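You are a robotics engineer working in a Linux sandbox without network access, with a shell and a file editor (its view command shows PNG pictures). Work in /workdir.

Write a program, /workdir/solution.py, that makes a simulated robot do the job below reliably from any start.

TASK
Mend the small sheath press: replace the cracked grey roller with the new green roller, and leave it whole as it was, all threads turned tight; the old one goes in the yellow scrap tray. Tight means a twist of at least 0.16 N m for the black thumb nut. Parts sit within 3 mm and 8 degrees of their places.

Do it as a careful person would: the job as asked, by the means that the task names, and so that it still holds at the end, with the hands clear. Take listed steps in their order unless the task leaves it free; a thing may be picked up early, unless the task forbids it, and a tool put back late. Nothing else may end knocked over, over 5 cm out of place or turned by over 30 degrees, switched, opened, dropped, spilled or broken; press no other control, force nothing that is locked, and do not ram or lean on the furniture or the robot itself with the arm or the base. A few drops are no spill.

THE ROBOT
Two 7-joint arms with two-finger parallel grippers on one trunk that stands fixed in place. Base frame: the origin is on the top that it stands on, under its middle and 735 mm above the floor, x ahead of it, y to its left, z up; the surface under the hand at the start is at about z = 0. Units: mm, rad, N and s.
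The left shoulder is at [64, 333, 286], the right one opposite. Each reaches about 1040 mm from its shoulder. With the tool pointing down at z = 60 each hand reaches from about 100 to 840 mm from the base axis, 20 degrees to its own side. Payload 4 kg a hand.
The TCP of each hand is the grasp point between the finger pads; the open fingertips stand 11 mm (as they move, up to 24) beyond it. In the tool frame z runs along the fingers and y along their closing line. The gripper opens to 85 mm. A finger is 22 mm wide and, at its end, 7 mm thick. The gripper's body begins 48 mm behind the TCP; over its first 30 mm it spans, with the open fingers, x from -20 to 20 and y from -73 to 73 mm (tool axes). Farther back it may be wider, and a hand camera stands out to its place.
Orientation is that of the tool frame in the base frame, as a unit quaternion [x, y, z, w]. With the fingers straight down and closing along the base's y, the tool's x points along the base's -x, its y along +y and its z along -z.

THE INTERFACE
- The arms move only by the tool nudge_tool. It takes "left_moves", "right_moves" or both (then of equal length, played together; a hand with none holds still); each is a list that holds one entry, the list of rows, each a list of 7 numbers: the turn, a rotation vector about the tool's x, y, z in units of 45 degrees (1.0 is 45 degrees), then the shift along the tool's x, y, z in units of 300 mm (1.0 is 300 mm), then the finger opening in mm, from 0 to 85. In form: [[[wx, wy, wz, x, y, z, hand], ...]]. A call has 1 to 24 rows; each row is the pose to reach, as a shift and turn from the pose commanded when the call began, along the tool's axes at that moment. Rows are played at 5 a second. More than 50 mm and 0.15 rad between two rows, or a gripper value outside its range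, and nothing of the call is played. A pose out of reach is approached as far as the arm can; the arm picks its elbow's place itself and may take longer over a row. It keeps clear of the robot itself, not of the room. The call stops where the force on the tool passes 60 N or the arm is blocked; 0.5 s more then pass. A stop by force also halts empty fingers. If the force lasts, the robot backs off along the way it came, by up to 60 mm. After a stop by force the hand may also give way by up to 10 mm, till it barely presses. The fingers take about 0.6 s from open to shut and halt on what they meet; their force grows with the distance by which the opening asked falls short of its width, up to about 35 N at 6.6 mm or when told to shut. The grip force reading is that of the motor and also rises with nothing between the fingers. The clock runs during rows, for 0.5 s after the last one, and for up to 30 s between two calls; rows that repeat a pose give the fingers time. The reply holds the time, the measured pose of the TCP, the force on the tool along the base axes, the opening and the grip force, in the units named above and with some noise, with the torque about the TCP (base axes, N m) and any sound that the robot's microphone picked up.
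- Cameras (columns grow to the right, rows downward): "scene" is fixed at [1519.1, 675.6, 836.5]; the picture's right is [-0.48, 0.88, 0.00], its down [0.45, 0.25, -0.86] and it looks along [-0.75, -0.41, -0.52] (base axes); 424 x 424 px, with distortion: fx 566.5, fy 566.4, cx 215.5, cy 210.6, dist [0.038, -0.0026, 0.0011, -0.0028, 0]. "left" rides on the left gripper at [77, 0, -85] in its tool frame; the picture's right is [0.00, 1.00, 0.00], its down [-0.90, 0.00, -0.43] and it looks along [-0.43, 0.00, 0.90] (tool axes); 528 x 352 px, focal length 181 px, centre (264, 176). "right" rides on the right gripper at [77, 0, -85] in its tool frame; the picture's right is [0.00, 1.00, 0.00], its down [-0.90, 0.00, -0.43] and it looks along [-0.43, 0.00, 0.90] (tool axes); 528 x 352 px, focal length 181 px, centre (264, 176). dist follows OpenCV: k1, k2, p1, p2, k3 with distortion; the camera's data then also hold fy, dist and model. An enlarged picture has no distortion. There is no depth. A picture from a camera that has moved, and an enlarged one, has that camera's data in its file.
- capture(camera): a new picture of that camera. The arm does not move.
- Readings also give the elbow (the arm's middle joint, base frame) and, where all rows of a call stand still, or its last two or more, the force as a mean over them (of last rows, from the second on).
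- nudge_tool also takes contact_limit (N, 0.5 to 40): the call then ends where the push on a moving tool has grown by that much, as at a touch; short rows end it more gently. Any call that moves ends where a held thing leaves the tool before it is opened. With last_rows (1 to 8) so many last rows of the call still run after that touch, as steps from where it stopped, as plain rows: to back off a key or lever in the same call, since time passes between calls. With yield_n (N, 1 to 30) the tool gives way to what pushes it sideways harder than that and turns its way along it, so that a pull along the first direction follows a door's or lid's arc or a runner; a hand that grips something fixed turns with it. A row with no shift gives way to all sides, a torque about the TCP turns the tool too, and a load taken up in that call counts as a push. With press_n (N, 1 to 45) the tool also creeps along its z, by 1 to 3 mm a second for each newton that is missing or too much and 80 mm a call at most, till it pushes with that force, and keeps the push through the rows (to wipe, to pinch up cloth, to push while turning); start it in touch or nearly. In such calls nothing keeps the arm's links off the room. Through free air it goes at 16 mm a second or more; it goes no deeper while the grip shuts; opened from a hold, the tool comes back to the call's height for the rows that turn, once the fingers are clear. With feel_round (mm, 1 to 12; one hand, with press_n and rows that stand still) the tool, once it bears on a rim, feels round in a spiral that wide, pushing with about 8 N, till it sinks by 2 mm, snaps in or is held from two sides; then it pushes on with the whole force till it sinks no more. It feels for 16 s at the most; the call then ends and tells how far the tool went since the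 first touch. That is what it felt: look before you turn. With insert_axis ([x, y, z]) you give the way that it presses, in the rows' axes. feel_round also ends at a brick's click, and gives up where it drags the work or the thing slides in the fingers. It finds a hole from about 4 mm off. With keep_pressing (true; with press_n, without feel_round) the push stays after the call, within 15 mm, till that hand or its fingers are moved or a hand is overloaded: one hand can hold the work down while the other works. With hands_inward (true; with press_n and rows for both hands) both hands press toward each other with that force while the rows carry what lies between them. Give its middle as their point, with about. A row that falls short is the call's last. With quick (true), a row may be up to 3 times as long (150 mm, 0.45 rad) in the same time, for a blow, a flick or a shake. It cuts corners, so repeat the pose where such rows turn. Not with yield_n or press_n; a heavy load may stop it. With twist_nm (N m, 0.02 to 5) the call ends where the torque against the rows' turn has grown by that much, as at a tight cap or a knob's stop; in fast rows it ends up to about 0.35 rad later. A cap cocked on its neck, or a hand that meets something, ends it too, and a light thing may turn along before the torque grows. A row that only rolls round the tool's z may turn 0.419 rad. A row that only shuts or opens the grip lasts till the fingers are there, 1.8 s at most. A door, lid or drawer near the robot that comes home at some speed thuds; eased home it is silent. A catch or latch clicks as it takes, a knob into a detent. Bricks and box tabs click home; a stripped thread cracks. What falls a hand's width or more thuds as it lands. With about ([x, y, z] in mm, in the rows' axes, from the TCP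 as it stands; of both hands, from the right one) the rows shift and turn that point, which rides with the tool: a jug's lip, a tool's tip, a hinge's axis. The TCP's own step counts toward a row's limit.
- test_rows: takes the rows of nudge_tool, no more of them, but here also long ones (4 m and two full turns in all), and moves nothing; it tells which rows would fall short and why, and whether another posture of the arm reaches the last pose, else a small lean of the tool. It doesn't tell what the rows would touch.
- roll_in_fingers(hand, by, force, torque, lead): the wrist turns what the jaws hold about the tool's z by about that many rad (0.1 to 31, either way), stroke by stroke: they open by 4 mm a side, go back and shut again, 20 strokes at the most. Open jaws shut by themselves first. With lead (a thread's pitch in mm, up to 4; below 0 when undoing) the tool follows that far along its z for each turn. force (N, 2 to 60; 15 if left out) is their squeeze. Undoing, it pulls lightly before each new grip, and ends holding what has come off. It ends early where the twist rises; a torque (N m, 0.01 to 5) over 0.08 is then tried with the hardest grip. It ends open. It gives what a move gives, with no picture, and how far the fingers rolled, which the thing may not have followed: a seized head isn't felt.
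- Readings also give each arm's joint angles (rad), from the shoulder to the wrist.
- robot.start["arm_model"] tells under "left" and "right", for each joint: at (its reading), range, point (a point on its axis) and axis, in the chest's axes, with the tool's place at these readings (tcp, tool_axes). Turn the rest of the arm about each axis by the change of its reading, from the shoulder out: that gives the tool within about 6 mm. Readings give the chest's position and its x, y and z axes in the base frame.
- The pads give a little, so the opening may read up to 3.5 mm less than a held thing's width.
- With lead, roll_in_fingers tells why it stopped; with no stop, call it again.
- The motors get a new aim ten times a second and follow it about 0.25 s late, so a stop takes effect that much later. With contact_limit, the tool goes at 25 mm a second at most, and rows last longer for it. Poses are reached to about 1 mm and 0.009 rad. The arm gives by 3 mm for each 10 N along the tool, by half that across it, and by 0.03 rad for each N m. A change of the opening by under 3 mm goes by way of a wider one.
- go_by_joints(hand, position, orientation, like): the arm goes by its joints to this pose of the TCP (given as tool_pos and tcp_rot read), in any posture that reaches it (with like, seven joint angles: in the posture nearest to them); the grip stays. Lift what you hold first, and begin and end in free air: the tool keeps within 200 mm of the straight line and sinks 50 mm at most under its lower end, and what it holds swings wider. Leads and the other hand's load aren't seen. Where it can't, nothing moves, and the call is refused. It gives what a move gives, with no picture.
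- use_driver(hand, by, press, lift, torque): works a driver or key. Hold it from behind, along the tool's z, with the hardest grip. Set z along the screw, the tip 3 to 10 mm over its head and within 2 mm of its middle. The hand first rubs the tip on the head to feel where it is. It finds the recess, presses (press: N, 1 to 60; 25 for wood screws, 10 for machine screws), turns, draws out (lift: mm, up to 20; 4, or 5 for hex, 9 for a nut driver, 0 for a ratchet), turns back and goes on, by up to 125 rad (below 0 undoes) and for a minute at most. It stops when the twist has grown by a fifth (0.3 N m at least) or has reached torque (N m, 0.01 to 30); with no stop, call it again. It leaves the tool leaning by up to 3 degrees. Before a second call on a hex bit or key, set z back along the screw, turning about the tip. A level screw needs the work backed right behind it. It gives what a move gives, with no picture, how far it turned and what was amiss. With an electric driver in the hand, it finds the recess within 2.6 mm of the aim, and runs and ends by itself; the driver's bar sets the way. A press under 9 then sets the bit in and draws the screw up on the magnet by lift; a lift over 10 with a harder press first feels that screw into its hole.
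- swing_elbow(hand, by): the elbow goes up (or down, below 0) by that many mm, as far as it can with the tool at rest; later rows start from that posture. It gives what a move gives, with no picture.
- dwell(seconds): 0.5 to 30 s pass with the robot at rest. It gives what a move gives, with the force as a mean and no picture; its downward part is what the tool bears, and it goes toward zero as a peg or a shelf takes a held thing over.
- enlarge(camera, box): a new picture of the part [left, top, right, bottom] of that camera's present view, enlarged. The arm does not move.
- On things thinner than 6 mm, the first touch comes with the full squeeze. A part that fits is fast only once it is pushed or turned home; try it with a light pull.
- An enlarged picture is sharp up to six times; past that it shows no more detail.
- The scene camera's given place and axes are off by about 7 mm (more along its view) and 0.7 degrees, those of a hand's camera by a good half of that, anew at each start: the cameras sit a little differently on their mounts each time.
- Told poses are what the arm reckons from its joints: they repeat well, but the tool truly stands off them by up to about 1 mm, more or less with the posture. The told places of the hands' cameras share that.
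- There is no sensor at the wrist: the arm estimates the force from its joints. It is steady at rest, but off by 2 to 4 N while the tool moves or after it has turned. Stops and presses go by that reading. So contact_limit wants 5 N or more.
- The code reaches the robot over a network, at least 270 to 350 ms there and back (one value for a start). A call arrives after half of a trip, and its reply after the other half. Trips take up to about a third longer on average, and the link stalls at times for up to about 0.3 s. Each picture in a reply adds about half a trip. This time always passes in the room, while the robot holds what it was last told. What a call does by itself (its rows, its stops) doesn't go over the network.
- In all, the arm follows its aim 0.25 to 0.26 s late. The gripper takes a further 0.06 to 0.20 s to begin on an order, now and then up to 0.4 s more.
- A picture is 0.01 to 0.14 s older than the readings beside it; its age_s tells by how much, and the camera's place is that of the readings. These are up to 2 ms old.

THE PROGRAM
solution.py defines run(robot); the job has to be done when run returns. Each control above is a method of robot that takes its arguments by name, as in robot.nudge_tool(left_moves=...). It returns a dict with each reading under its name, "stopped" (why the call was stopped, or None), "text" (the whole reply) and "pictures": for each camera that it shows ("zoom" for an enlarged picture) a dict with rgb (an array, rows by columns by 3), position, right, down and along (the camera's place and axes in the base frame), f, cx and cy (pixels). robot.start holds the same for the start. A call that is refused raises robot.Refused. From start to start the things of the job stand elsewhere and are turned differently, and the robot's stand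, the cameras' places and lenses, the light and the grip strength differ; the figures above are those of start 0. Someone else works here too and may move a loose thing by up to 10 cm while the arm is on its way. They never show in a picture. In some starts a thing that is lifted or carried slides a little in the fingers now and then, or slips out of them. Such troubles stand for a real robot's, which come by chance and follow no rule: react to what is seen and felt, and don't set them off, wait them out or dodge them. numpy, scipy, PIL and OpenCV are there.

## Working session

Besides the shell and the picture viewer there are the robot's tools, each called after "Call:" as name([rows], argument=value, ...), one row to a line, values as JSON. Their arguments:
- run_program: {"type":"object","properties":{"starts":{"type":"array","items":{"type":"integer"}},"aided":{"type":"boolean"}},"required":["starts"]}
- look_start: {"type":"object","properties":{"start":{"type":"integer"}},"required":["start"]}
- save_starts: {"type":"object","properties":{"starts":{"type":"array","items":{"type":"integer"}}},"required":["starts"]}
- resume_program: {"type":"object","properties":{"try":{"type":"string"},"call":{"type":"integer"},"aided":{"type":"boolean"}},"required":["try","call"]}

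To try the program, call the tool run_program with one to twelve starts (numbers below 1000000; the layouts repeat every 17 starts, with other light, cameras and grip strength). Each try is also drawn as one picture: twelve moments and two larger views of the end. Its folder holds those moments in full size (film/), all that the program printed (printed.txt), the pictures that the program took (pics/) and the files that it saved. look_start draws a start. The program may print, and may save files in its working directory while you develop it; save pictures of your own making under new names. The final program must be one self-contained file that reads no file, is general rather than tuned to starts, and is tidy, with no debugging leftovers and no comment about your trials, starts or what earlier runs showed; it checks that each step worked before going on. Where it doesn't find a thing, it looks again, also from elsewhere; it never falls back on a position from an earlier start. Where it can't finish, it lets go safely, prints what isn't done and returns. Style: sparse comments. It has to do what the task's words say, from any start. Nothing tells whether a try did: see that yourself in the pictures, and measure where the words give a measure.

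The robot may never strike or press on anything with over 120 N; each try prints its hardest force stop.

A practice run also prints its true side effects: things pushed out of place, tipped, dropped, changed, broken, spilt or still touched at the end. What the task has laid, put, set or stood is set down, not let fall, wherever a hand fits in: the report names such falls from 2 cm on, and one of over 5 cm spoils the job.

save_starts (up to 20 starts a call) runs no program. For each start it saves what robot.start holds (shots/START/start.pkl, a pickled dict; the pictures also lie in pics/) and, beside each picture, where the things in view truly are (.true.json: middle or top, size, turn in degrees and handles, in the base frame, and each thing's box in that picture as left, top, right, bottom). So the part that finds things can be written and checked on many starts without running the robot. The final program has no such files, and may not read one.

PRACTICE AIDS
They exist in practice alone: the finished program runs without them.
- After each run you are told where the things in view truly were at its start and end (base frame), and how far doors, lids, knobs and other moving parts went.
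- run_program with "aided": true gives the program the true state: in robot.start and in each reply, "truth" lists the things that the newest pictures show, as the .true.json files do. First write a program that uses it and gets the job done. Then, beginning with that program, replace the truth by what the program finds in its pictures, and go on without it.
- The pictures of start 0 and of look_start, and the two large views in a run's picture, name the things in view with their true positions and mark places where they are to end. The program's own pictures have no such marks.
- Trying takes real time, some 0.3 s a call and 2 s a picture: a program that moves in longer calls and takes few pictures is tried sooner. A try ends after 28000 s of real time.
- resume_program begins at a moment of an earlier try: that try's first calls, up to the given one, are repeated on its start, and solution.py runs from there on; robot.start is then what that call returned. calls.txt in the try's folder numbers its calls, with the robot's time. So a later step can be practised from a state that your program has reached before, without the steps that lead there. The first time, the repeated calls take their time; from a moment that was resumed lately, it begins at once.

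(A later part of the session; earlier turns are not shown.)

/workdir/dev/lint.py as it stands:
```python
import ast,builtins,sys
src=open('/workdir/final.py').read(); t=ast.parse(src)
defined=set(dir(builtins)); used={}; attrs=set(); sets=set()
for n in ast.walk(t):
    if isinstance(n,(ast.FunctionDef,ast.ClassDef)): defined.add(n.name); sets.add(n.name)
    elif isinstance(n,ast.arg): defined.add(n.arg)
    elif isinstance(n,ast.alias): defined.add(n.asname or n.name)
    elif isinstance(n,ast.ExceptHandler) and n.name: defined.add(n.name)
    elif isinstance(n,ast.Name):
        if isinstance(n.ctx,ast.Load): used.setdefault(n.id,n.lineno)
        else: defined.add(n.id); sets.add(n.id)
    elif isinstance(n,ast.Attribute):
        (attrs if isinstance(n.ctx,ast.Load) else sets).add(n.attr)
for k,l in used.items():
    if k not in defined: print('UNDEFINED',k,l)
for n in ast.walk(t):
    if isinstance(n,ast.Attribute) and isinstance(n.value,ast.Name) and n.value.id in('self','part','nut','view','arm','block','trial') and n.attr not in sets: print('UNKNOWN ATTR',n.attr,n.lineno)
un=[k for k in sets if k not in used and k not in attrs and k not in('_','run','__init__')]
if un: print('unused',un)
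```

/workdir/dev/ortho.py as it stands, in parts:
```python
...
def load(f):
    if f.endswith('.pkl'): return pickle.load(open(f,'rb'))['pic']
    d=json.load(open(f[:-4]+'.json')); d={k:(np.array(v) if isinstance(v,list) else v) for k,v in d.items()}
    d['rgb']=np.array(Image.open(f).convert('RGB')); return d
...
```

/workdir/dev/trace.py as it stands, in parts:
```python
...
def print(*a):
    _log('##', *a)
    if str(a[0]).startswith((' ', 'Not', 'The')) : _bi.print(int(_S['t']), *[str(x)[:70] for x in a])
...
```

```bash
cd /workdir; cat src/i_job.py; cat build.sh; cat dev/trace.py; cat lg
```

```text
TIGHT = 0.3
AIMS = ((0, 0), (1.2, 0), (-1.2, 0), (0, 1.2), (0, -1.2))
MOST_STEPS, MOST_TROUBLES = 250, 30


class Repair(Handler):
    """Chooses each next step from how the parts are seen to lie, so that it also puts mishaps right."""

    def __init__(self, robot):
        super().__init__(robot)
        self.nuts = [Nut('near nut', shift(-STUD_X, 0, 170.3), (-185, 150)), Nut('far nut', shift(STUD_X, 0, 170.3), (-140, 150))]
        self.bar = Bar('top bar', shift(z=157), (115, 155))
        self.blocks = [Block('near', shift(-SLOT_X, 0, 105.8), (-95, 150)), Block('far', shift(SLOT_X, 0, 105.8), (-50, 150))]
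        self.old, self.new = Roller('grey', shift(z=96), (225, 20)), Roller('green', shift(z=96), (225, 20), BOARD_LOOKS[0])
        self.tray = Tray('scrap tray', hint=BOARD_LOOKS[3])
        self.laid_in_tray = self.inspected = False

    @property
    def loose_springs(self):
        return [block.spring for block in self.blocks if block.shapes is Block.bare]

    @property
    def parts(self):
        return [*self.nuts, self.bar, *self.blocks, *self.loose_springs, self.new, self.tray, self.old]

    def height_off_seat(self, part):
        return (inverse(part.seat) @ self.on_press(part.pose))[2, 3]

    def seated(self, part):
        if part.pose is None or isinstance(part, Spring) or isinstance(part, Nut) and not part.threaded:
            return False
        pose = inverse(part.seat) @ self.on_press(part.pose)
        lean = 0 if isinstance(part, Roller) else angle(pose[:3, 2], Z)
        skew = 0 if isinstance(part, Nut) else min(angle(pose[:3, 0], X), angle(pose[:3, 0], -X))
        highest = 10 if isinstance(part, Nut) and not part.tight else 2
        return norm(pose[:2, 3]) < 2.6 and -2.5 < pose[2, 3] < highest and max(lean, skew) < 6.5

    def scrapped(self):
        if self.old.pose is None or self.tray.pose is None or self.held is self.old:
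            return False
        inside = (abs(apply(inverse(self.tray.pose), self.old.points)).max(0) < (95, 110, 50)).all()
        return inside and (self.laid_in_tray or self.old.misses > 3)

    def next_step(self):
        """The name, action and part of the next step, or None if the job is done."""
        for part in self.parts:
            if not part.sure:
                return 'looking for', self.seek, part
        layers = [[self.new], self.blocks, self.loose_springs, [self.bar], self.nuts]
        for level, layer in enumerate(layers):
            wanted = [part for part in layer if not self.seated(part)]
            covering = [part for upper in layers[:level:-1] for part in upper if self.over_press(part)]
            if wanted and covering:
                return 'taking off', self.take_off, covering[0]
            if wanted and self.scrapped():
                return 'fitting', self.mount, max(wanted, key=self.over_press)
            if not self.scrapped():
                return 'scrapping', self.scrap, self.old
        for nut in self.nuts:
            if self.height_off_seat(nut) > 3:
                return 'running down', self.run_down, nut
        for nut in self.nuts:
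            if not nut.tight:
                return 'tightening', self.tighten, nut
        return None

    def pick(self, part):
        on_stud = isinstance(part, Nut) and part.threaded
        if on_stud:
            self.unscrew(part)
        else:
            super().pick(part)

    def take_off(self, part):
        self.pick(part)
        self.park()

    def over_nut(self, nut):
        """Centres the open fingers on the nut at their present height."""
        self.arm.opening = 44
        self.arm.move(frame(nut.place * [1, 1, 0] + self.arm.pose[2, 3] * Z, self.facing), 10)

    def unscrew(self, nut):
        self.approach(nut)
        nut.tight = False
        for _ in range(4):
            if 'come off' in self.arm.roll(by=-31, lead=-nut.pitch, force=30):
                nut.threaded = False
                return self.take(nut, nut.grasp())
            self.over_nut(nut)
        raise Trouble(f'the {nut.name} does not come off')

    def scrap(self, roller):
        self.laid_in_tray = False
        self.pick(roller)
        for _ in range(4):
            before, pose = self.tray.place, self.place_in_tray()
            if pose is None:
                return self.park()
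            self.travel(raised(self.tool_for(pose), 110))
            if not self.track(self.tray):
                self.seek(self.tray)
            if norm(self.tray.place - before) < 6:
                self.set_down(pose)
                self.laid_in_tray = True
                return
        raise Trouble('the scrap tray does not stay in its place')

    def place_in_tray(self):
        choices = list(itertools.product(range(0, 360, 90), range(-60, 61, 15), range(-40, 41, 10)))
        poses = np.array([self.tray.pose @ spin(Z, yaw) @ shift(0, aside, self.tray.floor) @ self.old.rests[0] @ spin(X, roll)
                          for yaw, aside, roll in choices])
        costs = self.awkward(self.tool_for(poses)) + [abs(aside) / 30 + (yaw % 180 == 0) for yaw, aside, _ in choices]
        for pose in poses[np.argsort(costs)[:np.isfinite(costs).sum()]]:
            tool = self.tool_for(pose)
            if self.arm.reaches(raised(tool, 110)) and self.fits(self.old.at(pose), tool, self.girth, 12, 6):
                return pose
        return None

    def mount(self, part):
        if isinstance(part, Spring):
            block = next(block for block in self.blocks if block.spring is part)
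            part.seat = self.on_press(block.pose) @ block.spring_seat
        self.pick(part)
        for aim in AIMS:
            way = self.tools_in(part, self.press.pose)
            if not (part.suits_fitting(inverse(self.hold)) and self.fits(part.at(way[-1] @ self.hold), raised(way[-1], 2), self.girth, 12)):
                return self.park()
            if self.insert(part, way[0], aim):
                for block in self.blocks:
                    block.sure &= part not in (self.bar, block.spring)
                return self.let_go()
            self.lift()
        raise Trouble(f'the {part.name} does not go in')

    def tools_in(self, part, press):
        """The tool's poses on the held part's way into its seat."""
        way = press @ part.seat @ np.array([pose for pose, _ in part.way_in()])
        return min((self.tool_for(way @ twin) for twin in Part.twins(part)), key=lambda tools: self.awkward(tools[-1]))

    def insert(self, part, start, aim):
        self.travel(raised(start, 12))
        self.insist_on_hold()
        press = self.sight_press(part.seat[0, 3] or self.on_press(self.arm.pose)[0, 0])
        way = self.tools_in(part, press @ shift(*aim))
        self.arm.home_in(way[0])
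        self.check_grip()
        if any(self.lower(tool) > stuck for tool, (_, stuck) in zip(way[1:], part.way_in()[1:])):
            return False
        if isinstance(part, Nut):
            part.threaded = self.start_thread()
            return part.threaded
        return True

    def start_thread(self):
        """Turns the held nut on, lightly pressed, and tells whether the thread then holds it against a light pull."""
        arm = self.arm
        centre = apply(arm.aim, self.hold[:3, 3])
        pressed = raised(arm.aim, arm.pose[2, 3] - 2.5 - arm.aim[2, 3])
        arm.play([turn_about(centre, -np.radians(turned) * Z) @ pressed for turned in np.arange(0, 113, 7.5)])
        level = arm.pose[2, 3]
        rest = raised(arm.aim, level - arm.aim[2, 3])
        arm.play([rest, raised(rest, 2), raised(rest, 4)])
        self.check_grip()
        caught = arm.pose[2, 3] - level < 2
        if caught:
            arm.play([rest])
        return caught

    def screw(self, nut, by, **settings):
        """Turns the nut on, and gives the reason why the turning ended early, if it did."""
        self.approach(nut)
        start, stop = self.arm.pose[2, 3], ''
        calls = int(by // 16.5) + 1
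        for _ in range(calls):
            stop = stop or self.arm.roll(by=by / calls, lead=nut.pitch, **settings)
            self.over_nut(nut)
        nut.pose = raised(nut.pose, max(self.arm.pose[2, 3] - start, -self.height_off_seat(nut)))
        nut.sure = False
        self.back_off()
        return stop

    def run_down(self, nut):
        height = self.height_off_seat(nut)
        self.screw(nut, 2 * np.pi * (height - 1) / nut.pitch)
        self.seek(nut)
        if self.height_off_seat(nut) > max(height - 1.5, 3):
            self.unscrew(nut)
            raise Trouble(f'the {nut.name} does not run down')

    def tighten(self, nut):
        nut.tight = 'torque asked for' in self.screw(nut, 32, torque=TIGHT)
        if not nut.tight:
            raise Trouble(f'the {nut.name} does not get tight')

    def work(self):
        troubles = upsets = 0
        for _ in range(MOST_STEPS):
            part = self.held
            try:
                if upsets:
                    self.recover(upsets)
                    upsets = 0
                step = self.next_step()
                if step is None and self.inspected:
                    return
                if step is None:
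                    self.inspect()
                    continue
                name, action, part = step
                print(f'{name} the {part.name}')
                self.inspected &= action == self.seek
                action(part)
            except (Trouble, self.robot.Refused) as trouble:
                print(' ', trouble)
                troubles, upsets = troubles + 1, upsets + 1
                if part:
                    part.sure = False
                if troubles == MOST_TROUBLES:
                    return

    def inspect(self):
        """Has every part looked at anew."""
        self.inspected = True
        for part in self.parts:
            part.sure = False

    def finish(self):
        """Leaves the hand empty and clear."""
        for last_resort in (False, True):
            try:
                if last_resort and self.held:
                    self.lower(raised(self.arm.aim, -300))
                    self.let_go()
                return self.recover(1)
            except (Trouble, self.robot.Refused) as trouble:
                print(' ', trouble)

    def undone(self):
        wanted = (self.new, *self.blocks, *self.loose_springs, self.bar, *self.nuts)
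        return ([f'the {part.name} is not in its place' for part in wanted if not self.seated(part)]
                + [f'the {nut.name} is not tight' for nut in self.nuts if not nut.tight]
                + ['the grey roller is not in the tray'] * (not self.scrapped()))

    def run(self):
        try:
            self.get_ready([*self.nuts, self.bar, *self.blocks, self.old])
        except (Trouble, self.robot.Refused) as trouble:
            print(f'Nothing is done: {trouble}')
            return
        for nut in self.nuts:
            nut.threaded = True
        self.work()
        self.finish()
        print('Not done: ' + '; '.join(self.undone()) if self.undone() else 'The press is mended.')


def run(robot):
    Repair(robot).run()
#!/bin/sh
cd /workdir
cat src/[a-z]_*.py > final.py
if [ "$1" = final ]; then cp final.py solution.py; else cat final.py dev/trace.py $1 > solution.py; fi
python3 dev/lint.py; python3 -c "import ast;ast.parse(open('solution.py').read())" && wc -l final.py


# ---- development tracing ----
import pickle as _pk, time as _time, builtins as _bi
np.set_printoptions(precision=1, suppress=True, linewidth=250)
_S = dict(t=0, n=0, truth=[], job=None, f=None, cr=[])
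def _log(*a):
    if _S['f'] is None: _S['f'] = open('log.txt', 'w')
    _bi.print(f"{_S['t']:7.1f}", *a, file=_S['f'], flush=True)
def print(*a):
    _log('##', *a)
    if str(a[0]).startswith((' ', 'Not', 'The')) : _bi.print(int(_S['t']), *[str(x)[:70] for x in a])
def _e(P):
    if P is None: return None
    import warnings; warnings.simplefilter('ignore')
    return np.r_[P[:3, 3], Rotation.from_matrix(P[:3, :3]).as_euler('ZYX', degrees=True)]
def _truth(part):
    key = {'Nut': 'nut', 'Bar': 'bar', 'Block': 'block', 'Spring': 'spring', 'Tray': 'tray'}.get(type(part).__name__) or part.name
    c = [t for t in _S['truth'] if key in t['name'] and 'centre' in t and 'goal' not in t['name']]
    if not c or part.pose is None: return ''
    mid = apply(part.pose, [0, 0, {'block': 21.2, 'tray': 15}.get(key, 0)])
    t = min(c, key=lambda t: norm(t['centre'] - mid))
    return f"true {t['centre']} {t['yaw']} tilt {t['tilt']} ({angle(part.pose[:3, 2], Z):.0f}) err {mid - t['centre']}"
class _Robot:
    def __init__(s, r): s.r = r; s.start = r.start; s.Refused = r.Refused; s.k = 0
    def __getattr__(s, name):
        def call(**kw):
            r = getattr(s.r, name)(**kw); s.k += 1
            if 'pictures' in r and r['pictures']:
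                _S['truth'] = r.get('truth') or []
                job = _S['job']; pic = dict(list(r['pictures'].values())[0])
                pic['rgb'] = cv2.imencode('.png', pic['rgb'])[1]
                _S['n'] = s.k
                _pk.dump(dict(pic=pic, w=job.arm.width, truth=_S['truth'], mount=View.mount, white=View.white, press=job.press and job.press.pose,
                              parts={p.name: p.pose for p in job.parts}, held=job.held and job.held.name, hold=job.hold,
                              threaded=[n.threaded for n in job.nuts], tight=[n.tight for n in job.nuts], laid=job.laid_in_tray,
                              bare=[b.shapes is Block.bare for b in job.blocks], hints={p.name: p.hint for p in job.parts}), open(f'v{s.k:04d}.pkl', 'wb'))
            elif 'clock' in r:
                _S['t'] = r['clock']
                R = Rotation.from_quat(r['left_tcp_rot']).as_matrix()
                extra = [l[:260] for l in r['text'].split('\n') if not l.startswith(('right_', 'left_', 'chest', 'clock', 'left joint', 'right joint', 'stopped in', 'left joints'))]
                opts = {k: v for k, v in kw.items() if 'moves' not in k and k not in ('hand', 'like', 'position', 'orientation')}
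                rows = kw.get('left_moves', [[]])[0]
                _log(f'  {s.k}', name[:5], len(rows), opts or '', _e(frame(r['left_tool_pos'], R @ DOWN[:3, :3])), 'F', r['left_ft_force'], 'w', r['left_grip_width'], 'q', np.array(r['left_joint angles'])[[0, 2, 4, 5, 6]],
                     ('CONTACT' if "row's line" in (r['stopped'] or '') else (r['stopped'] or '')[:300]), *extra)
            return r
        return call
def _wrap(cls, name, after):
    f = getattr(cls, name)
    def g(self, *a, **k):
        t = _time.process_time()
        out = f(self, *a, **k)
        after(self, a, out, _time.process_time() - t)
        return out
    setattr(cls, name, g)
def _surveyed(s, a, o, t):
    cr, _S['cr'] = _S['cr'], []
    _log('survey', _S['n'], a[0].name, o, sorted(set(cr))[::-1][:3], 'bare' * (a[0].shapes is Block.bare), _e(a[0].pose), _truth(a[0]), round(t, 1))
_wrap(View, 'refine', lambda s, a, o, t: _S.update(m=round(o[0], 2)))
_wrap(Lookout, 'credit', lambda s, a, o, t: _S['cr'].append(round(float(o), 2)))
_wrap(Lookout, 'survey', _surveyed)
_wrap(Lookout, 'track', lambda s, a, o, t: _log('track', _S['n'], a[0].name, _S['m'], _e(a[0].pose), _truth(a[0])))
_wrap(Handler, 'measure_hold', lambda s, a, o, t: _log('hold', _S['n'], s.held.name, _S['m'], _e(DOWN @ s.hold), _truth(s.held)))
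_wrap(Lookout, 'scan', lambda s, a, o, t: _log('scan', a[0].name, o, round(t, 1)))
_wrap(Handler, 'plan_grasp', lambda s, a, o, t: _log('plan', _e(o[0])[3:], _e(o[1] @ DOWN), o[2:], round(t, 1)))
_wrap(Lookout, 'find_press', lambda s, a, o, t: _log('find_press', o, _S.get('m'), s.press and _e(s.press.pose), round(t, 1)))
_wrap(Lookout, 'measure_press', lambda s, a, o, t: _log('press', _e(s.press.pose), 'mount', _e(View.mount), View.white))
_wrap(Handler, 'free_spot', lambda s, a, o, t: _log('spot', _e(s.on_press(o)), round(t, 1)))
_wrap(Lookout, 'sight_press', lambda s, a, o, t: _log('seat', _S['n'], s.on_press(o)[:3, 3]))
_init = Cell.__init__
def _init2(s, *a): _init(s, *a); _S['job'] = s
Cell.__init__ = _init2
_run = run
def run(robot):
    try: _run(_Robot(robot))
    except Exception:
        import traceback; _log(traceback.format_exc()); _bi.print('CRASH', traceback.format_exc()[-150:])
    _log('cpu', _time.process_time())
#!/bin/sh
# lg RUN [from-time] [to-time]
f=$(ls -d /workdir/runs/$1*/ | head -1)log.txt
awk -v a=${2:-0} -v b=${3:-99999} '$1>=a && $1<=b || $1 !~ /^[0-9]/' $f | sed 's/   */ /g; s/\[ /[/g; s/ \]/]/g; s/ q \[[^]]*\]//; s/contact_limit/cl/' | sed 's/ stopped: .*//' | cut -c1-${W:-230}
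```

```bash
cd /workdir; grep -a -E 'survey|##' runs/019_start9/log.txt | awk '$1>760' | sed 's/   */ /g; s/\[ /[/g; s/ \]/]/g' | cut -c1-220 | head -110
```

```text
 767.9 ## looking for the green roller
 773.1 survey 211 green roller True [0.79, 0.78] [580.4 179.2 106.9 0.5 0.2 0.1] true [580.0, 178.0, 108.0] -179.0 tilt 2 (0) err [0.4 1.2 -1.1] 1.3
 773.1 ## fitting the near block
 806.5 ## looking for the near block
 812.2 survey 236 near block True [0.81, 0.37] [502.8 179.2 117.8 -0.6 0.1 -4.4] true [503.0, 180.0, 138.0] -180.0 tilt 6 (4) err [-0.2 0.8 0.9] 0.8
 812.2 ## fitting the far block
 863.6 ## looking for the far block
 869.1 survey 278 far block True [0.84, 0.83] [658.1 180. 117.9 0.4 -0.8 5.5] true [658.0, 177.0, 138.0] -180.0 tilt 6 (6) err [-0.2 1. 1.] 1.0
 869.1 ## fitting the top bar
 901.6 ## looking for the top bar
 907.3 survey 303 top bar False [0.54] [579.9 179. 170. 0. -0.2 0.2] true [580.0, 178.0, 169.0] -180.0 tilt 5 (0) err [-0.1 1. 1.] 9.5
 933.1 survey 312 top bar True [0.84, 0.59, -0.11] [580.9 178.7 168.7 0.1 -0. 4.6] true [580.0, 178.0, 169.0] -180.0 tilt 5 (5) err [0.9 0.7 -0.3] 6.6
 933.1 ## looking for the near block
 953.7 survey 318 near block True [0.78, 0.75, 0.68] [502.5 178.6 116. 0.2 -0.4 3.9] true [502.0, 177.0, 138.0] -180.0 tilt 6 (4) err [0.4 0.2 -0.9] 7.6
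 953.7 ## looking for the far block
 970.4 survey 323 far block True [0.82, 0.6] [657.6 180.7 117.6 -0.7 -0.2 6.1] true [657.0, 177.0, 138.0] -180.0 tilt 6 (6) err [0.5 1.4 0.7] 0.7
 970.4 ## fitting the near nut
 1005.8 ## looking for the near nut
 1015.9 survey 350 near nut True [0.89] [465.3 179. 189.5 -51.8 -0.1 -0.] true [465.0, 178.0, 189.0] -68.0 tilt 0 (0) err [0.3 1. 0.5] 0.9
 1015.9 ## fitting the far nut
 1051.7 ## looking for the far nut
 1059.5 survey 375 far nut True [0.89, 0.21] [695.2 179.6 189. -2.3 0.9 -0.] true [695.0, 179.0, 189.0] 28.0 tilt 0 (1) err [0.2 0.6 0.] 0.6
 1059.5 ## running down the near nut
 1266.1 survey 392 near nut True [0.84] [465.3 179.2 182.1 38. -0.4 -0.] true [465.0, 178.0, 182.0] 32.0 tilt 0 (0) err [0.3 1.2 0.1] 0.7
 1266.1 ## running down the far nut
 1454.0 survey 408 far nut True [0.79] [695.1 179.2 182.8 87.6 -0.1 0.] true [695.0, 178.0, 183.0] 88.0 tilt 0 (0) err [0.1 1.2 -0.2] 0.7
 1454.0 ## tightening the near nut
 1479.7 ## looking for the near nut
 1485.0 survey 421 near nut True [0.83, 0.47] [465.2 179.1 182.1 148. -0.1 0.] true [465.0, 178.0, 182.0] 32.0 tilt 0 (0) err [0.2 1.1 0.1] 0.8
 1485.0 ## tightening the far nut
 1511.5 ## looking for the far nut
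 1517.0 survey 434 far nut True [0.78, 0.26] [695.2 179.4 183.2 -112.4 0.1 0.] true [695.0, 178.0, 183.0] 84.0 tilt 0 (0) err [0.2 1.4 0.2] 0.8
 1517.0 ## looking for the near nut
 1525.2 survey 438 near nut True [0.83, 0.46] [465.3 179.2 182.3 -62. 0.3 0.] true [465.0, 178.0, 182.0] 32.0 tilt 0 (0) err [0.3 1.2 0.3] 0.6
 1525.2 ## looking for the far nut
 1533.1 survey 442 far nut True [0.78, 0.21] [695.2 179.4 183.6 137.6 0.3 -0.] true [695.0, 178.0, 183.0] 84.0 tilt 0 (0) err [0.2 1.4 0.6] 0.5
 1533.1 ## looking for the top bar
 1541.0 survey 446 top bar True [0.63, 0.62, 0.59] [579.4 180.2 171. 179.6 -0.1 -6.] true [580.0, 178.0, 170.0] 180.0 tilt 0 (6) err [-0.6 2.2 1.] 8.1
 1541.0 ## looking for the near block
 1562.9 survey 452 near block True [0.81, 0.67] [501.7 179.2 117.5 -0.2 0.4 1.9] true [501.0, 178.0, 138.0] 180.0 tilt 0 (2) err [0.9 0.5 0.6] 0.5
 1562.9 ## looking for the far block
 1577.3 survey 458 far block True [0.74, 0.5, 0.44] [656.5 179.3 118.5 -0.7 14. -0.4] true [661.0, 179.0, 139.0] 180.0 tilt 13 (14) err [0.6 0.4 0.] 4.7
 1577.3 ## looking for the green roller
 1595.8 survey 464 green roller True [0.75, 0.72] [579.4 178.3 107. 0. 0.2 -0.] true [579.0, 178.0, 108.0] 180.0 tilt 9 (0) err [0.4 0.3 -1.] 5.2
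 1595.8 ## looking for the scrap tray
 1608.5 survey 468 scrap tray True [0.69, 0.52, 0.42] [264.9 169.3 11.9 0.1 -0.1 0.3] true [265.0, 169.0, 27.0] 180.0 tilt 0 (0) err [-0.1 0.2 -0.1] 7.7
 1608.5 ## looking for the grey roller
 1623.5 survey 472 grey roller True [0.78] [265.6 168.4 36.1 -89.8 -0.1 -0.2] true [265.0, 168.0, 36.0] 90.0 tilt 4 (0) err [0.6 0.4 0.1] 4.2
 1623.5 ## taking off the near nut
 1863.7 ## taking off the far nut
 2053.8 ## the far nut has slipped out
 2055.6 ## looking for the far nut
 2063.4 survey 515 far nut True [0.87] [464.7 314.3 19.7 -74.5 0.2 -0.] true [465.0, 313.0, 20.0] 60.0 tilt 0 (0) err [-0.3 1.3 -0.3] 2.5
 2063.4 ## taking off the top bar
 2093.4 ## fitting the far block
 2121.7 ## looking for the far block
 2127.4 survey 559 far block True [0.8, 0.4] [658.6 178.7 117.5 0.9 -0.8 -5.] true [658.0, 180.0, 138.0] -180.0 tilt 6 (5) err [0.3 0.5 0.6] 0.8
 2127.4 ## fitting the top bar
 2159.2 ## looking for the top bar
 2164.7 survey 584 top bar True [0.87] [580.6 179.7 169.7 0.3 -1.3 -2.8] true [580.0, 179.0, 170.0] -180.0 tilt 2 (3) err [0.6 0.7 -0.3] 1.8
 2164.7 ## looking for the near block
 2175.3 survey 589 near block True [0.81, 0.52] [503.1 181.4 116.8 0.7 -0.2 2.3] true [502.0, 179.0, 138.0] -180.0 tilt 2 (2) err [1. 1.6 -0.1] 0.7
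 2175.3 ## looking for the far block
 2185.2 survey 594 far block True [0.74, 0.73, 0.57] [656.4 180.6 119.7 -0.4 13.7 0.7] true [661.0, 179.0, 140.0] -180.0 tilt 12 (14) err [0.4 1.3 0.3] 8.2
 2185.2 ## taking off the top bar
 2220.2 ## fitting the far block
 2247.7 ## looking for the far block
 2253.3 survey 637 far block True [0.81, 0.59] [658.4 179.2 117.5 -0.2 -0.5 -4.] true [658.0, 180.0, 138.0] -180.0 tilt 6 (4) err [0.2 0.7 0.7] 0.8
 2253.3 ## fitting the top bar
 2285.9 ## looking for the top bar
 2291.4 survey 662 top bar True [0.72, 0.71, 0.68] [580.8 180.1 168.6 0.1 0.2 -7.5] true [580.0, 179.0, 169.0] -180.0 tilt 6 (8) err [0.8 1.1 -0.4] 7.0
 2291.4 ## looking for the near block
 2312.1 survey 668 near block True [0.79, 0.37] [502.9 180.1 116.5 0.1 -0.3 -2.7] true [502.0, 180.0, 138.0] -180.0 tilt 6 (3) err [0.8 1.1 -0.3] 0.8
 2312.1 ## looking for the far block
 2322.1 survey 673 far block True [0.82, 0.6] [658.2 179.4 117.6 -0.6 0.3 -4.2] true [658.0, 180.0, 139.0] 180.0 tilt 6 (4) err [0.3 1. -0.2] 0.7
 2322.1 ## fitting the top bar
 2350.8 ## looking for the top bar
 2356.2 survey 697 top bar True [0.71, 0.7] [579.7 180.1 168.8 0.1 0.2 -6.7] true [579.0, 179.0, 169.0] -180.0 tilt 6 (7) err [0.7 1.1 -0.2] 9.3
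 2356.2 ## looking for the near block
 2374.3 survey 702 near block True [0.78, 0.56] [502.9 179.3 117.8 0. 0.2 -3.9] true [502.0, 180.0, 138.0] -180.0 tilt 6 (4) err [1. 0.7 1.] 0.9
 2374.3 ## looking for the far block
 2389.2 survey 708 far block True [0.82, 0.58] [658.3 179.2 117.9 -0.3 0.1 -4.6] true [658.0, 180.0, 138.0] -180.0 tilt 6 (5) err [0.3 0.9 1.1] 0.8
 2389.2 ## fitting the top bar
 2418.8 ## looking for the top bar
 2424.2 survey 733 top bar True [0.86] [580.8 180. 168.3 0. 0. -0.6] true [581.0, 179.0, 168.0] 180.0 tilt 0 (1) err [-0.2 1. 0.3] 2.2
 2424.2 ## looking for the near block
 2440.3 survey 739 near block True [0.8, 0.56] [503. 178. 117.4 0.1 -0.1 -0.8] true [503.0, 178.0, 138.0] -180.0 tilt 0 (1) err [0. 0.3 0.6] 0.7
 2440.3 ## looking for the far block
 2454.9 survey 745 far block True [0.82, 0.62] [658.4 179.2 117.6 -0.7 0.1 0.7] true [658.0, 178.0, 138.0] -180.0 tilt 0 (1) err [0.4 1. 0.8] 0.7
 2454.9 ## fitting the near nut
 2489.8 ## looking for the near nut
 2497.4 survey 770 near nut True [0.87] [465.1 179. 189.2 147.7 -0.6 -0.] true [465.0, 178.0, 189.0] 142.0 tilt 0 (1) err [0.1 1. 0.2] 0.7
 2497.4 ## fitting the far nut
 2532.2 ## looking for the far nut
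 2540.0 survey 795 far nut True [0.79, 0.24] [695.4 179.7 189. -112. 0.5 -0.] true [695.0, 179.0, 189.0] -48.0 tilt 0 (1) err [0.4 0.7 0.] 0.7
 2540.0 ## running down the near nut
 2716.5 survey 811 near nut True [0.79, 0.19] [465.2 179. 182.2 -2.3 1.3 -0.1] true [465.0, 178.0, 182.0] -57.0 tilt 0 (1) err [0.2 1. 0.2] 0.9
 2716.5 ## running down the far nut
 2891.5 survey 827 far nut True [0.86] [695.1 179.6 182. 128. 0.1 -0.] true [695.0, 178.0, 183.0] 172.0 tilt 0 (0) err [0.1 1.6 -1.] 0.6
 2891.5 ## tightening the near nut
 2919.9 ## looking for the near nut
 2926.9 survey 840 near nut True [0.84] [465.4 179.1 181.9 107.6 -0.1 -0.] true [465.0, 178.0, 182.0] -103.0 tilt 0 (0) err [0.4 1.1 -0.1] 0.9
 2926.9 ## tightening the far nut
 2958.9 ## looking for the far nut
 2964.2 survey 853 far nut True [0.78] [695.1 179.5 181.8 58. -0.3 0.] true [695.0, 178.0, 182.0] 67.0 tilt 0 (0) err [0.1 1.5 -0.2] 4.3
 2964.2 ## looking for the near nut
 2976.1 survey 857 near nut True [0.83] [465.4 179.2 182.5 -102.4 0.4 0.] true [465.0, 178.0, 182.0] -103.0 tilt 0 (0) err [0.4 1.2 0.5] 1.1
 2976.1 ## looking for the far nut
 2984.6 survey 861 far nut True [0.76, 0.2] [695.2 179.6 182.2 68. -0.5 -0.] true [695.0, 178.0, 182.0] 67.0 tilt 0 (0) err [0.2 1.6 0.2] 4.5
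 2984.6 ## looking for the top bar
```

```bash
cd /workdir; cat tr.py; python3 tr.py 019_start9 block | awk 'NR>0' | cut -c1-200 | head -120
```

```text
import pickle,glob,sys,numpy as np
# tr.py RUN name : the true places of a thing over the pictures, where they change
last=None
for f in sorted(glob.glob(f'/workdir/runs/{sys.argv[1]}*/v*.pkl')):
    d=pickle.load(open(f,'rb'))
    now=[(t['centre'],t['yaw'],t['tilt']) for t in d['truth'] if sys.argv[2] in t['name']]
    key=[np.round(np.array(c)/2).tolist() for c,_,_ in now]
    if now and key!=last: print(f[-8:-4], now)
    if now: last=key; lf=f
    elif len(sys.argv)>3: print(f[-8:-4],'-')
print('last seen',lf[-8:-4])
0005 [([658.0, 179.0, 139.0], -180.0, 1), ([502.0, 179.0, 139.0], -180.0, 1)]
0050 [([658.0, 179.0, 138.0], -180.0, 2), ([502.0, 179.0, 138.0], 180.0, 2)]
0073 [([658.0, 179.0, 138.0], -180.0, 2), ([503.0, 179.0, 138.0], -180.0, 2)]
0109 [([658.0, 180.0, 139.0], 180.0, 5), ([503.0, 180.0, 168.0], 179.0, 3)]
0111 [([658.0, 180.0, 139.0], 180.0, 5), ([486.0, 329.0, 92.0], -179.0, 2)]
0113 [([658.0, 180.0, 139.0], 180.0, 5), ([486.0, 329.0, 53.0], -179.0, 2)]
0119 [([658.0, 180.0, 139.0], 180.0, 5), ([486.0, 329.0, 33.0], 180.0, 0)]
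0126 [([658.0, 180.0, 168.0], 180.0, 1), ([486.0, 329.0, 33.0], 180.0, 0)]
0128 [([531.0, 329.0, 92.0], -180.0, 1), ([486.0, 329.0, 33.0], 180.0, 0)]
0130 [([531.0, 329.0, 52.0], -180.0, 1), ([486.0, 329.0, 33.0], 180.0, 0)]
0136 [([531.0, 328.0, 33.0], 180.0, 0), ([486.0, 329.0, 33.0], 180.0, 0)]
0218 [([531.0, 328.0, 33.0], 180.0, 0), ([485.0, 329.0, 68.0], 180.0, 0)]
0220 [([531.0, 328.0, 33.0], 180.0, 0), ([504.0, 179.0, 167.0], -180.0, 9)]
0234 [([531.0, 328.0, 33.0], 180.0, 0), ([503.0, 180.0, 138.0], -180.0, 6)]
0243 [([531.0, 329.0, 68.0], 180.0, 0), ([503.0, 180.0, 138.0], -180.0, 6)]
0245 [([656.0, 178.0, 167.0], -180.0, 8), ([503.0, 180.0, 138.0], -180.0, 6)]
0254 [([657.0, 178.0, 168.0], -180.0, 8), ([503.0, 177.0, 139.0], -180.0, 5)]
0255 [([656.0, 178.0, 168.0], -180.0, 8), ([503.0, 177.0, 138.0], -180.0, 5)]
0263 [([656.0, 178.0, 168.0], 180.0, 7), ([503.0, 179.0, 138.0], -180.0, 2)]
0276 [([658.0, 177.0, 138.0], -180.0, 6), ([502.0, 177.0, 138.0], 180.0, 6)]
0301 [([657.0, 177.0, 138.0], -180.0, 6), ([502.0, 177.0, 138.0], -180.0, 6)]
0373 [([658.0, 177.0, 138.0], -180.0, 3), ([502.0, 177.0, 138.0], -180.0, 3)]
0389 [([661.0, 179.0, 140.0], -180.0, 12), ([502.0, 178.0, 138.0], -180.0, 1)]
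0406 [([661.0, 178.0, 139.0], 180.0, 13), ([501.0, 178.0, 139.0], 180.0, 0)]
0419 [([661.0, 178.0, 139.0], 180.0, 13), ([501.0, 178.0, 138.0], 180.0, 0)]
0432 [([661.0, 179.0, 139.0], 180.0, 13), ([501.0, 178.0, 138.0], 180.0, 0)]
0485 [([661.0, 179.0, 140.0], 180.0, 13), ([502.0, 179.0, 138.0], -180.0, 1)]
0508 [([661.0, 178.0, 140.0], -180.0, 12), ([502.0, 178.0, 138.0], 180.0, 1)]
0522 [([661.0, 178.0, 140.0], -180.0, 12), ([502.0, 177.0, 138.0], -180.0, 1)]
0523 [([661.0, 178.0, 140.0], -180.0, 12), ([502.0, 178.0, 138.0], -180.0, 1)]
0525 [([661.0, 179.0, 140.0], 180.0, 12), ([502.0, 179.0, 138.0], -180.0, 2)]
0541 [([661.0, 178.0, 167.0], 180.0, 12), ([503.0, 177.0, 138.0], -180.0, 2)]
0543 [([656.0, 178.0, 168.0], 180.0, 9), ([502.0, 179.0, 138.0], -180.0, 0)]
0544 [([656.0, 178.0, 167.0], 180.0, 8), ([502.0, 179.0, 139.0], -180.0, 0)]
0557 [([658.0, 180.0, 138.0], -180.0, 3), ([502.0, 180.0, 138.0], -180.0, 3)]
0559 [([658.0, 180.0, 138.0], -180.0, 6), ([503.0, 180.0, 138.0], -180.0, 6)]
0561 [([661.0, 179.0, 140.0], 180.0, 12), ([503.0, 180.0, 138.0], -180.0, 5)]
0566 [([660.0, 180.0, 140.0], 179.0, 11), ([502.0, 180.0, 138.0], -180.0, 4)]
0601 [([661.0, 179.0, 140.0], 180.0, 12), ([502.0, 178.0, 138.0], -180.0, 0)]
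0604 [([661.0, 178.0, 140.0], -180.0, 12), ([502.0, 177.0, 138.0], -180.0, 3)]
0606 [([661.0, 177.0, 140.0], -180.0, 11), ([502.0, 177.0, 138.0], -180.0, 3)]
0620 [([661.0, 178.0, 166.0], -180.0, 11), ([502.0, 178.0, 138.0], -180.0, 0)]
0622 [([656.0, 179.0, 168.0], 180.0, 7), ([503.0, 177.0, 138.0], -180.0, 3)]
0635 [([658.0, 180.0, 138.0], 180.0, 5), ([502.0, 180.0, 138.0], -180.0, 5)]
0637 [([658.0, 180.0, 138.0], -180.0, 6), ([503.0, 180.0, 138.0], -180.0, 6)]
0644 [([658.0, 180.0, 138.0], -180.0, 6), ([502.0, 180.0, 138.0], -180.0, 6)]
0660 [([658.0, 180.0, 139.0], 180.0, 6), ([502.0, 180.0, 138.0], -180.0, 6)]
0680 [([658.0, 180.0, 138.0], 180.0, 6), ([502.0, 180.0, 138.0], 180.0, 6)]
0731 [([658.0, 178.0, 138.0], -180.0, 0), ([503.0, 178.0, 138.0], -180.0, 0)]
0768 [([658.0, 179.0, 138.0], -180.0, 1), ([502.0, 178.0, 138.0], -180.0, 1)]
0793 [([658.0, 179.0, 138.0], -180.0, 3), ([502.0, 179.0, 138.0], -180.0, 3)]
0851 [([658.0, 179.0, 138.0], -180.0, 3), ([503.0, 179.0, 138.0], -180.0, 3)]
last seen 0891
```

```bash
cd /workdir; W=200 ./lg 019_start9 2120 2165; python3 - <<'E'
import pickle,glob
for f in sorted(glob.glob('/workdir/runs/019_start9/v*.pkl')):
    k=int(f[-8:-4])
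    if 370<k<410 or 555<k<570:
        d=pickle.load(open(f,'rb'))
        print(k,[(t['name'][:12],t['centre'],t['yaw'],t['tilt']) for t in d['truth'] if 'centre' in t and any(s in t['name'] for s in('green','bar','block','spring')) and 'goal' not in t['name']])
E
```

```text
 2120.7 554 nudge 5 {'cl': 15} [652.2 180. 179. 0.3 -9.9 -0.5] F [-0.5, -0.1, 1.4] w 44.4 
 2121.7 555 nudge 1 [649.8 179.8 212.9 0.4 -9.9 -0.5] F [0.0, 0.6, -0.2] w 44.4 
 2121.7 ## looking for the far block
 2123.6 556 nudge 2 [659.5 180. 268.5 0.3 0.2 0.] F [-0.7, -0.3, -1.2] w 85.1 
 2127.4 558 nudge 12 [659. 240.4 269. 90.6 0.2 0.] F [2.4, 1.7, -0.4] w 85.1 
 2127.4 survey 559 far block True [0.8, 0.4] [658.6 178.7 117.5 0.9 -0.8 -5.] true [658.0, 180.0, 138.0] -180.0 tilt 6 (5) err [0.3 0.5 0.6] 0.8
 2127.4 ## fitting the top bar
 2127.4 plan [0. 0. 0.] [22. 0. 20.8 0. 0. -0.] (np.int64(26), 16) 0.0
 2132.2 560 nudge 13 [715.7 335.3 97.7 0.3 0.3 0.2] F [1.9, 0.4, 3.6] w 42.5 
 2132.2 track 561 top bar 0.89 [693.6 334.2 17.3 0.2 0.5 0.] true [694.0, 333.0, 17.0] -180.0 tilt 0 (1) err [-0.4 1.2 0.3]
 2133.8 562 nudge 1 [715.4 333.8 74.1 0.3 -0.1 -0.] F [0.5, -0.6, -0.7] w 42.5 
 2136.5 563 nudge 9 {'cl': 10} [715.2 334.6 38.4 0.3 -0.1 -0.] F [2.0, 0.9, -1.3] w 42.5 
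 2138.0 564 nudge 1 [715.2 334.6 38.7 0.3 -0.2 -0.] F [-0.7, 1.3, -1.2] w 25.9 
 2140.4 565 nudge 8 {'cl': 12} [715.8 335. 73.7 0.3 -0.2 -0.] F [0.7, 0.3, -3.0] w 25.9 
 2140.4 hold 567 top bar 0.79 [-20.8 0.2 -22.7 -0.1 1.1 -0.1] true [694.0, 334.0, 52.0] -180.0 tilt 0 (1) err [0.6 0.8 -1.2]
 2144.7 568 nudge 11 [600.9 180.4 229. 0.2 -0.8 0.2] F [0.4, 0.2, -0.5] w 25.9 
 2144.7 hold 570 top bar 0.86 [-21.4 0.2 -20.2 -0.1 1.2 -0.1] true [579.0, 179.0, 206.0] -180.0 tilt 0 (1) err [0.3 1.2 1.6]
 2144.7 seat 571 [-0.1 0.1 0.]
 2147.4 572 nudge 1 [601.5 179.4 225.8 0.1 -1.1 0.3] F [0.1, -0.9, -1.8] w 25.9 
 2148.4 573 nudge 1 [600.1 179.7 221.3 0.1 -1.5 -0.] F [1.8, -0.9, -1.9] w 25.9 
 2149.5 574 nudge 1 [601.4 179.5 217.9 0.1 -1.1 -0.2] F [-0.6, -1.1, -1.0] w 25.9 
 2150.5 575 nudge 1 [600.9 178.7 213.7 0.1 -0.9 0.1] F [0.3, 1.7, -0.5] w 25.9 
 2153.5 576 nudge 9 {'cl': 9} [601.9 178.5 192.3 0.1 -1.8 0.2] F [-0.8, -3.9, -1.3] w 25.9 CONTACT
 2155.1 577 nudge 2 {'cl': 9} [601.9 179. 192.2 0.1 -1.7 0.2] F [0.6, 1.1, 0.1] w 25.9 CONTACT
 2156.3 578 nudge 1 [601.6 179.3 192.1 0.1 -1.7 0.2] F [2.3, 0.1, 2.5] w 38.5 
 2158.2 579 nudge 5 {'cl': 15} [600.9 179.3 217.1 0.1 -1.7 0.2] F [-3.1, 1.5, -3.3] w 38.5 
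 2159.2 580 nudge 1 [599.9 179.2 252.1 0.1 -1.7 0.2] F [-1.3, 1.1, -2.1] w 38.5 
 2159.2 ## looking for the top bar
 2160.9 581 nudge 4 [566.8 183.7 386.2 0.6 -4. -1.3] F [-1.9, -0.7, -3.2] w 85.1 
 2164.7 583 nudge 12 [567.3 123.4 387.3 -89.8 -1.3 3.9] F [1.3, 0.2, -4.1] w 85.1 
 2164.7 survey 584 top bar True [0.87] [580.6 179.7 169.7 0.3 -1.3 -2.8] true [580.0, 179.0, 170.0] -180.0 tilt 2 (3) err [0.6 0.7 -0.3] 1.8
 2164.7 ## looking for the near block
373 [('green roller', [580.0, 179.0, 108.0], -180.0, 6), ('brass bearin', [658.0, 177.0, 138.0], -180.0, 3), ('red rubber s', [658.0, 176.0, 153.0], 177.0, 3), ('brass bearin', [502.0, 177.0, 138.0], -180.0, 3), ('red rubber s', [502.0, 176.0, 153.0], -154.0, 3), ('top bar', [580.0, 178.0, 168.0], -180.0, 3)]
375 [('green roller', [580.0, 179.0, 108.0], -180.0, 6), ('brass bearin', [658.0, 177.0, 138.0], -180.0, 3), ('red rubber s', [658.0, 176.0, 153.0], 177.0, 3), ('brass bearin', [502.0, 177.0, 138.0], -180.0, 3), ('red rubber s', [502.0, 176.0, 153.0], -154.0, 3), ('top bar', [580.0, 178.0, 168.0], -180.0, 3)]
377 [('green roller', [580.0, 179.0, 108.0], -180.0, 6), ('brass bearin', [658.0, 177.0, 138.0], -180.0, 3), ('red rubber s', [658.0, 176.0, 153.0], 177.0, 3), ('brass bearin', [502.0, 177.0, 138.0], -180.0, 3), ('red rubber s', [502.0, 176.0, 153.0], -154.0, 3), ('top bar', [580.0, 178.0, 168.0], -180.0, 3)]
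389 [('green roller', [581.0, 178.0, 108.0], -180.0, 9), ('brass bearin', [661.0, 179.0, 140.0], -180.0, 12), ('red rubber s', [665.0, 179.0, 155.0], -159.0, 12), ('brass bearin', [502.0, 178.0, 138.0], -180.0, 1), ('red rubber s', [501.0, 178.0, 153.0], -157.0, 1), ('top bar', [579.0, 179.0, 170.0], -180.0, 1)]
392 [('green roller', [581.0, 178.0, 108.0], -180.0, 9), ('brass bearin', [661.0, 179.0, 140.0], -180.0, 12), ('red rubber s', [665.0, 179.0, 155.0], -159.0, 12), ('brass bearin', [502.0, 178.0, 138.0], -180.0, 1), ('red rubber s', [501.0, 178.0, 153.0], -157.0, 1), ('top bar', [579.0, 179.0, 170.0], -180.0, 1)]
394 [('green roller', [581.0, 178.0, 108.0], -180.0, 9), ('brass bearin', [661.0, 179.0, 140.0], -180.0, 12), ('red rubber s', [665.0, 179.0, 155.0], -159.0, 12), ('brass bearin', [502.0, 178.0, 138.0], -180.0, 1), ('red rubber s', [501.0, 178.0, 153.0], -157.0, 1), ('top bar', [579.0, 179.0, 170.0], -180.0, 1)]
406 [('green roller', [579.0, 178.0, 108.0], 180.0, 9), ('brass bearin', [661.0, 178.0, 139.0], 180.0, 13), ('red rubber s', [665.0, 179.0, 154.0], -159.0, 13), ('brass bearin', [501.0, 178.0, 139.0], 180.0, 0), ('red rubber s', [502.0, 178.0, 154.0], -158.0, 0), ('top bar', [580.0, 178.0, 170.0], 180.0, 0)]
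408 [('green roller', [579.0, 178.0, 108.0], 180.0, 9), ('brass bearin', [661.0, 178.0, 139.0], 180.0, 13), ('red rubber s', [665.0, 179.0, 154.0], -159.0, 13), ('brass bearin', [501.0, 178.0, 139.0], 180.0, 0), ('red rubber s', [502.0, 178.0, 154.0], -158.0, 0), ('top bar', [580.0, 178.0, 170.0], 180.0, 0)]
557 [('green roller', [580.0, 178.0, 108.0], -180.0, 12), ('brass bearin', [658.0, 180.0, 138.0], -180.0, 3), ('red rubber s', [658.0, 181.0, 153.0], -157.0, 3), ('brass bearin', [502.0, 180.0, 138.0], -180.0, 3), ('red rubber s', [503.0, 181.0, 153.0], -157.0, 3), ('top bar', [694.0, 333.0, 17.0], -180.0, 0)]
559 [('green roller', [580.0, 178.0, 108.0], -180.0, 16), ('brass bearin', [658.0, 180.0, 138.0], -180.0, 6), ('red rubber s', [658.0, 182.0, 153.0], -160.0, 6), ('brass bearin', [503.0, 180.0, 138.0], -180.0, 6), ('red rubber s', [503.0, 182.0, 153.0], -159.0, 6), ('top bar', [694.0, 333.0, 17.0], -180.0, 0)]
561 [('green roller', [580.0, 178.0, 108.0], -180.0, 15), ('brass bearin', [661.0, 179.0, 140.0], 180.0, 12), ('red rubber s', [664.0, 180.0, 155.0], -167.0, 12), ('brass bearin', [503.0, 180.0, 138.0], -180.0, 5), ('red rubber s', [503.0, 182.0, 153.0], -171.0, 5), ('top bar', [694.0, 333.0, 17.0], -180.0, 0)]
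566 [('green roller', [580.0, 178.0, 108.0], -180.0, 13), ('brass bearin', [660.0, 180.0, 140.0], 179.0, 11), ('red rubber s', [664.0, 181.0, 155.0], 169.0, 11), ('brass bearin', [502.0, 180.0, 138.0], -180.0, 4), ('red rubber s', [503.0, 181.0, 153.0], 179.0, 4), ('top bar', [694.0, 334.0, 52.0], -180.0, 0)]
567 [('green roller', [580.0, 178.0, 108.0], -180.0, 13), ('brass bearin', [660.0, 180.0, 140.0], 179.0, 11), ('red rubber s', [664.0, 181.0, 155.0], 168.0, 11), ('brass bearin', [502.0, 180.0, 138.0], -180.0, 4), ('red rubber s', [503.0, 181.0, 153.0], 178.0, 4), ('top bar', [694.0, 334.0, 52.0], -180.0, 0)]
569 [('green roller', [581.0, 178.0, 108.0], -180.0, 12), ('brass bearin', [660.0, 180.0, 140.0], 179.0, 11), ('red rubber s', [664.0, 181.0, 155.0], 162.0, 11), ('brass bearin', [502.0, 180.0, 138.0], -180.0, 3), ('red rubber s', [503.0, 181.0, 153.0], 177.0, 3), ('top bar', [579.0, 179.0, 206.0], -180.0, 0)]
```

```bash
cd /workdir; python3 - <<'E'
import pickle,glob,os
for r in sorted(glob.glob('/workdir/runs/*/')):
    fs=sorted(glob.glob(r+'v*.pkl'))
    if len(fs)<50: continue
    out=[];rx=[]
    for f in fs:
        try: d=pickle.load(open(f,'rb'))
        except Exception as e: continue
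        for t in d.get('truth') or []:
            if 'brass' in t['name'] and 'goal' not in t['name'] and 'centre' in t and 130<t['centre'][2]<143 and t['tilt']>8: out.append((f[-8:-4],t['centre'][0],t['tilt']))
            if 'green' in t['name'] and 'centre' in t and abs(t['centre'][2]-108)<2 and 'goal' not in t['name']: rx.append(int(t['centre'][0])-580)
    print(r[14:],len(fs),len(out),out[:2],''.join({-1:'-',0:'0',1:'+'}.get(x,'?') for x in rx)[:110])
E
```

```text
013_start0/ 52 0 [] 
014_start0/ 55 0 [] 
014_start14/ 55 0 [] 
014_start2/ 57 0 [] 
014_start9/ 55 0 [] 
015_start0/ 115 0 [] ++00000+++++++++++++++++0000000++++++++++++++++++
015_start14/ 127 6 [('0217', 661.0, 12), ('0219', 661.0, 12)] +++++++++++++++++++++++++++++++++++++++++++++++++++++++++++++++++++++
015_start2/ 103 0 [] 
015_start7/ 108 0 [] 00000+++++++++++++++++++++++++++++++++++++++++++++
015_start9/ 70 0 [] ?
019_start7/ 163 60 [('0225', 661.0, 12), ('0225', 500.0, 11)] 000000++++++000000+++0000000000000000000000---000000000000000000000000000000000000000000000000000000000000
019_start9/ 276 65 [('0389', 661.0, 12), ('0392', 661.0, 12)] 000000++++++++++0000000000000000000000000000000000+++-------------------------00000+++++++++++++++00000+++++++
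```

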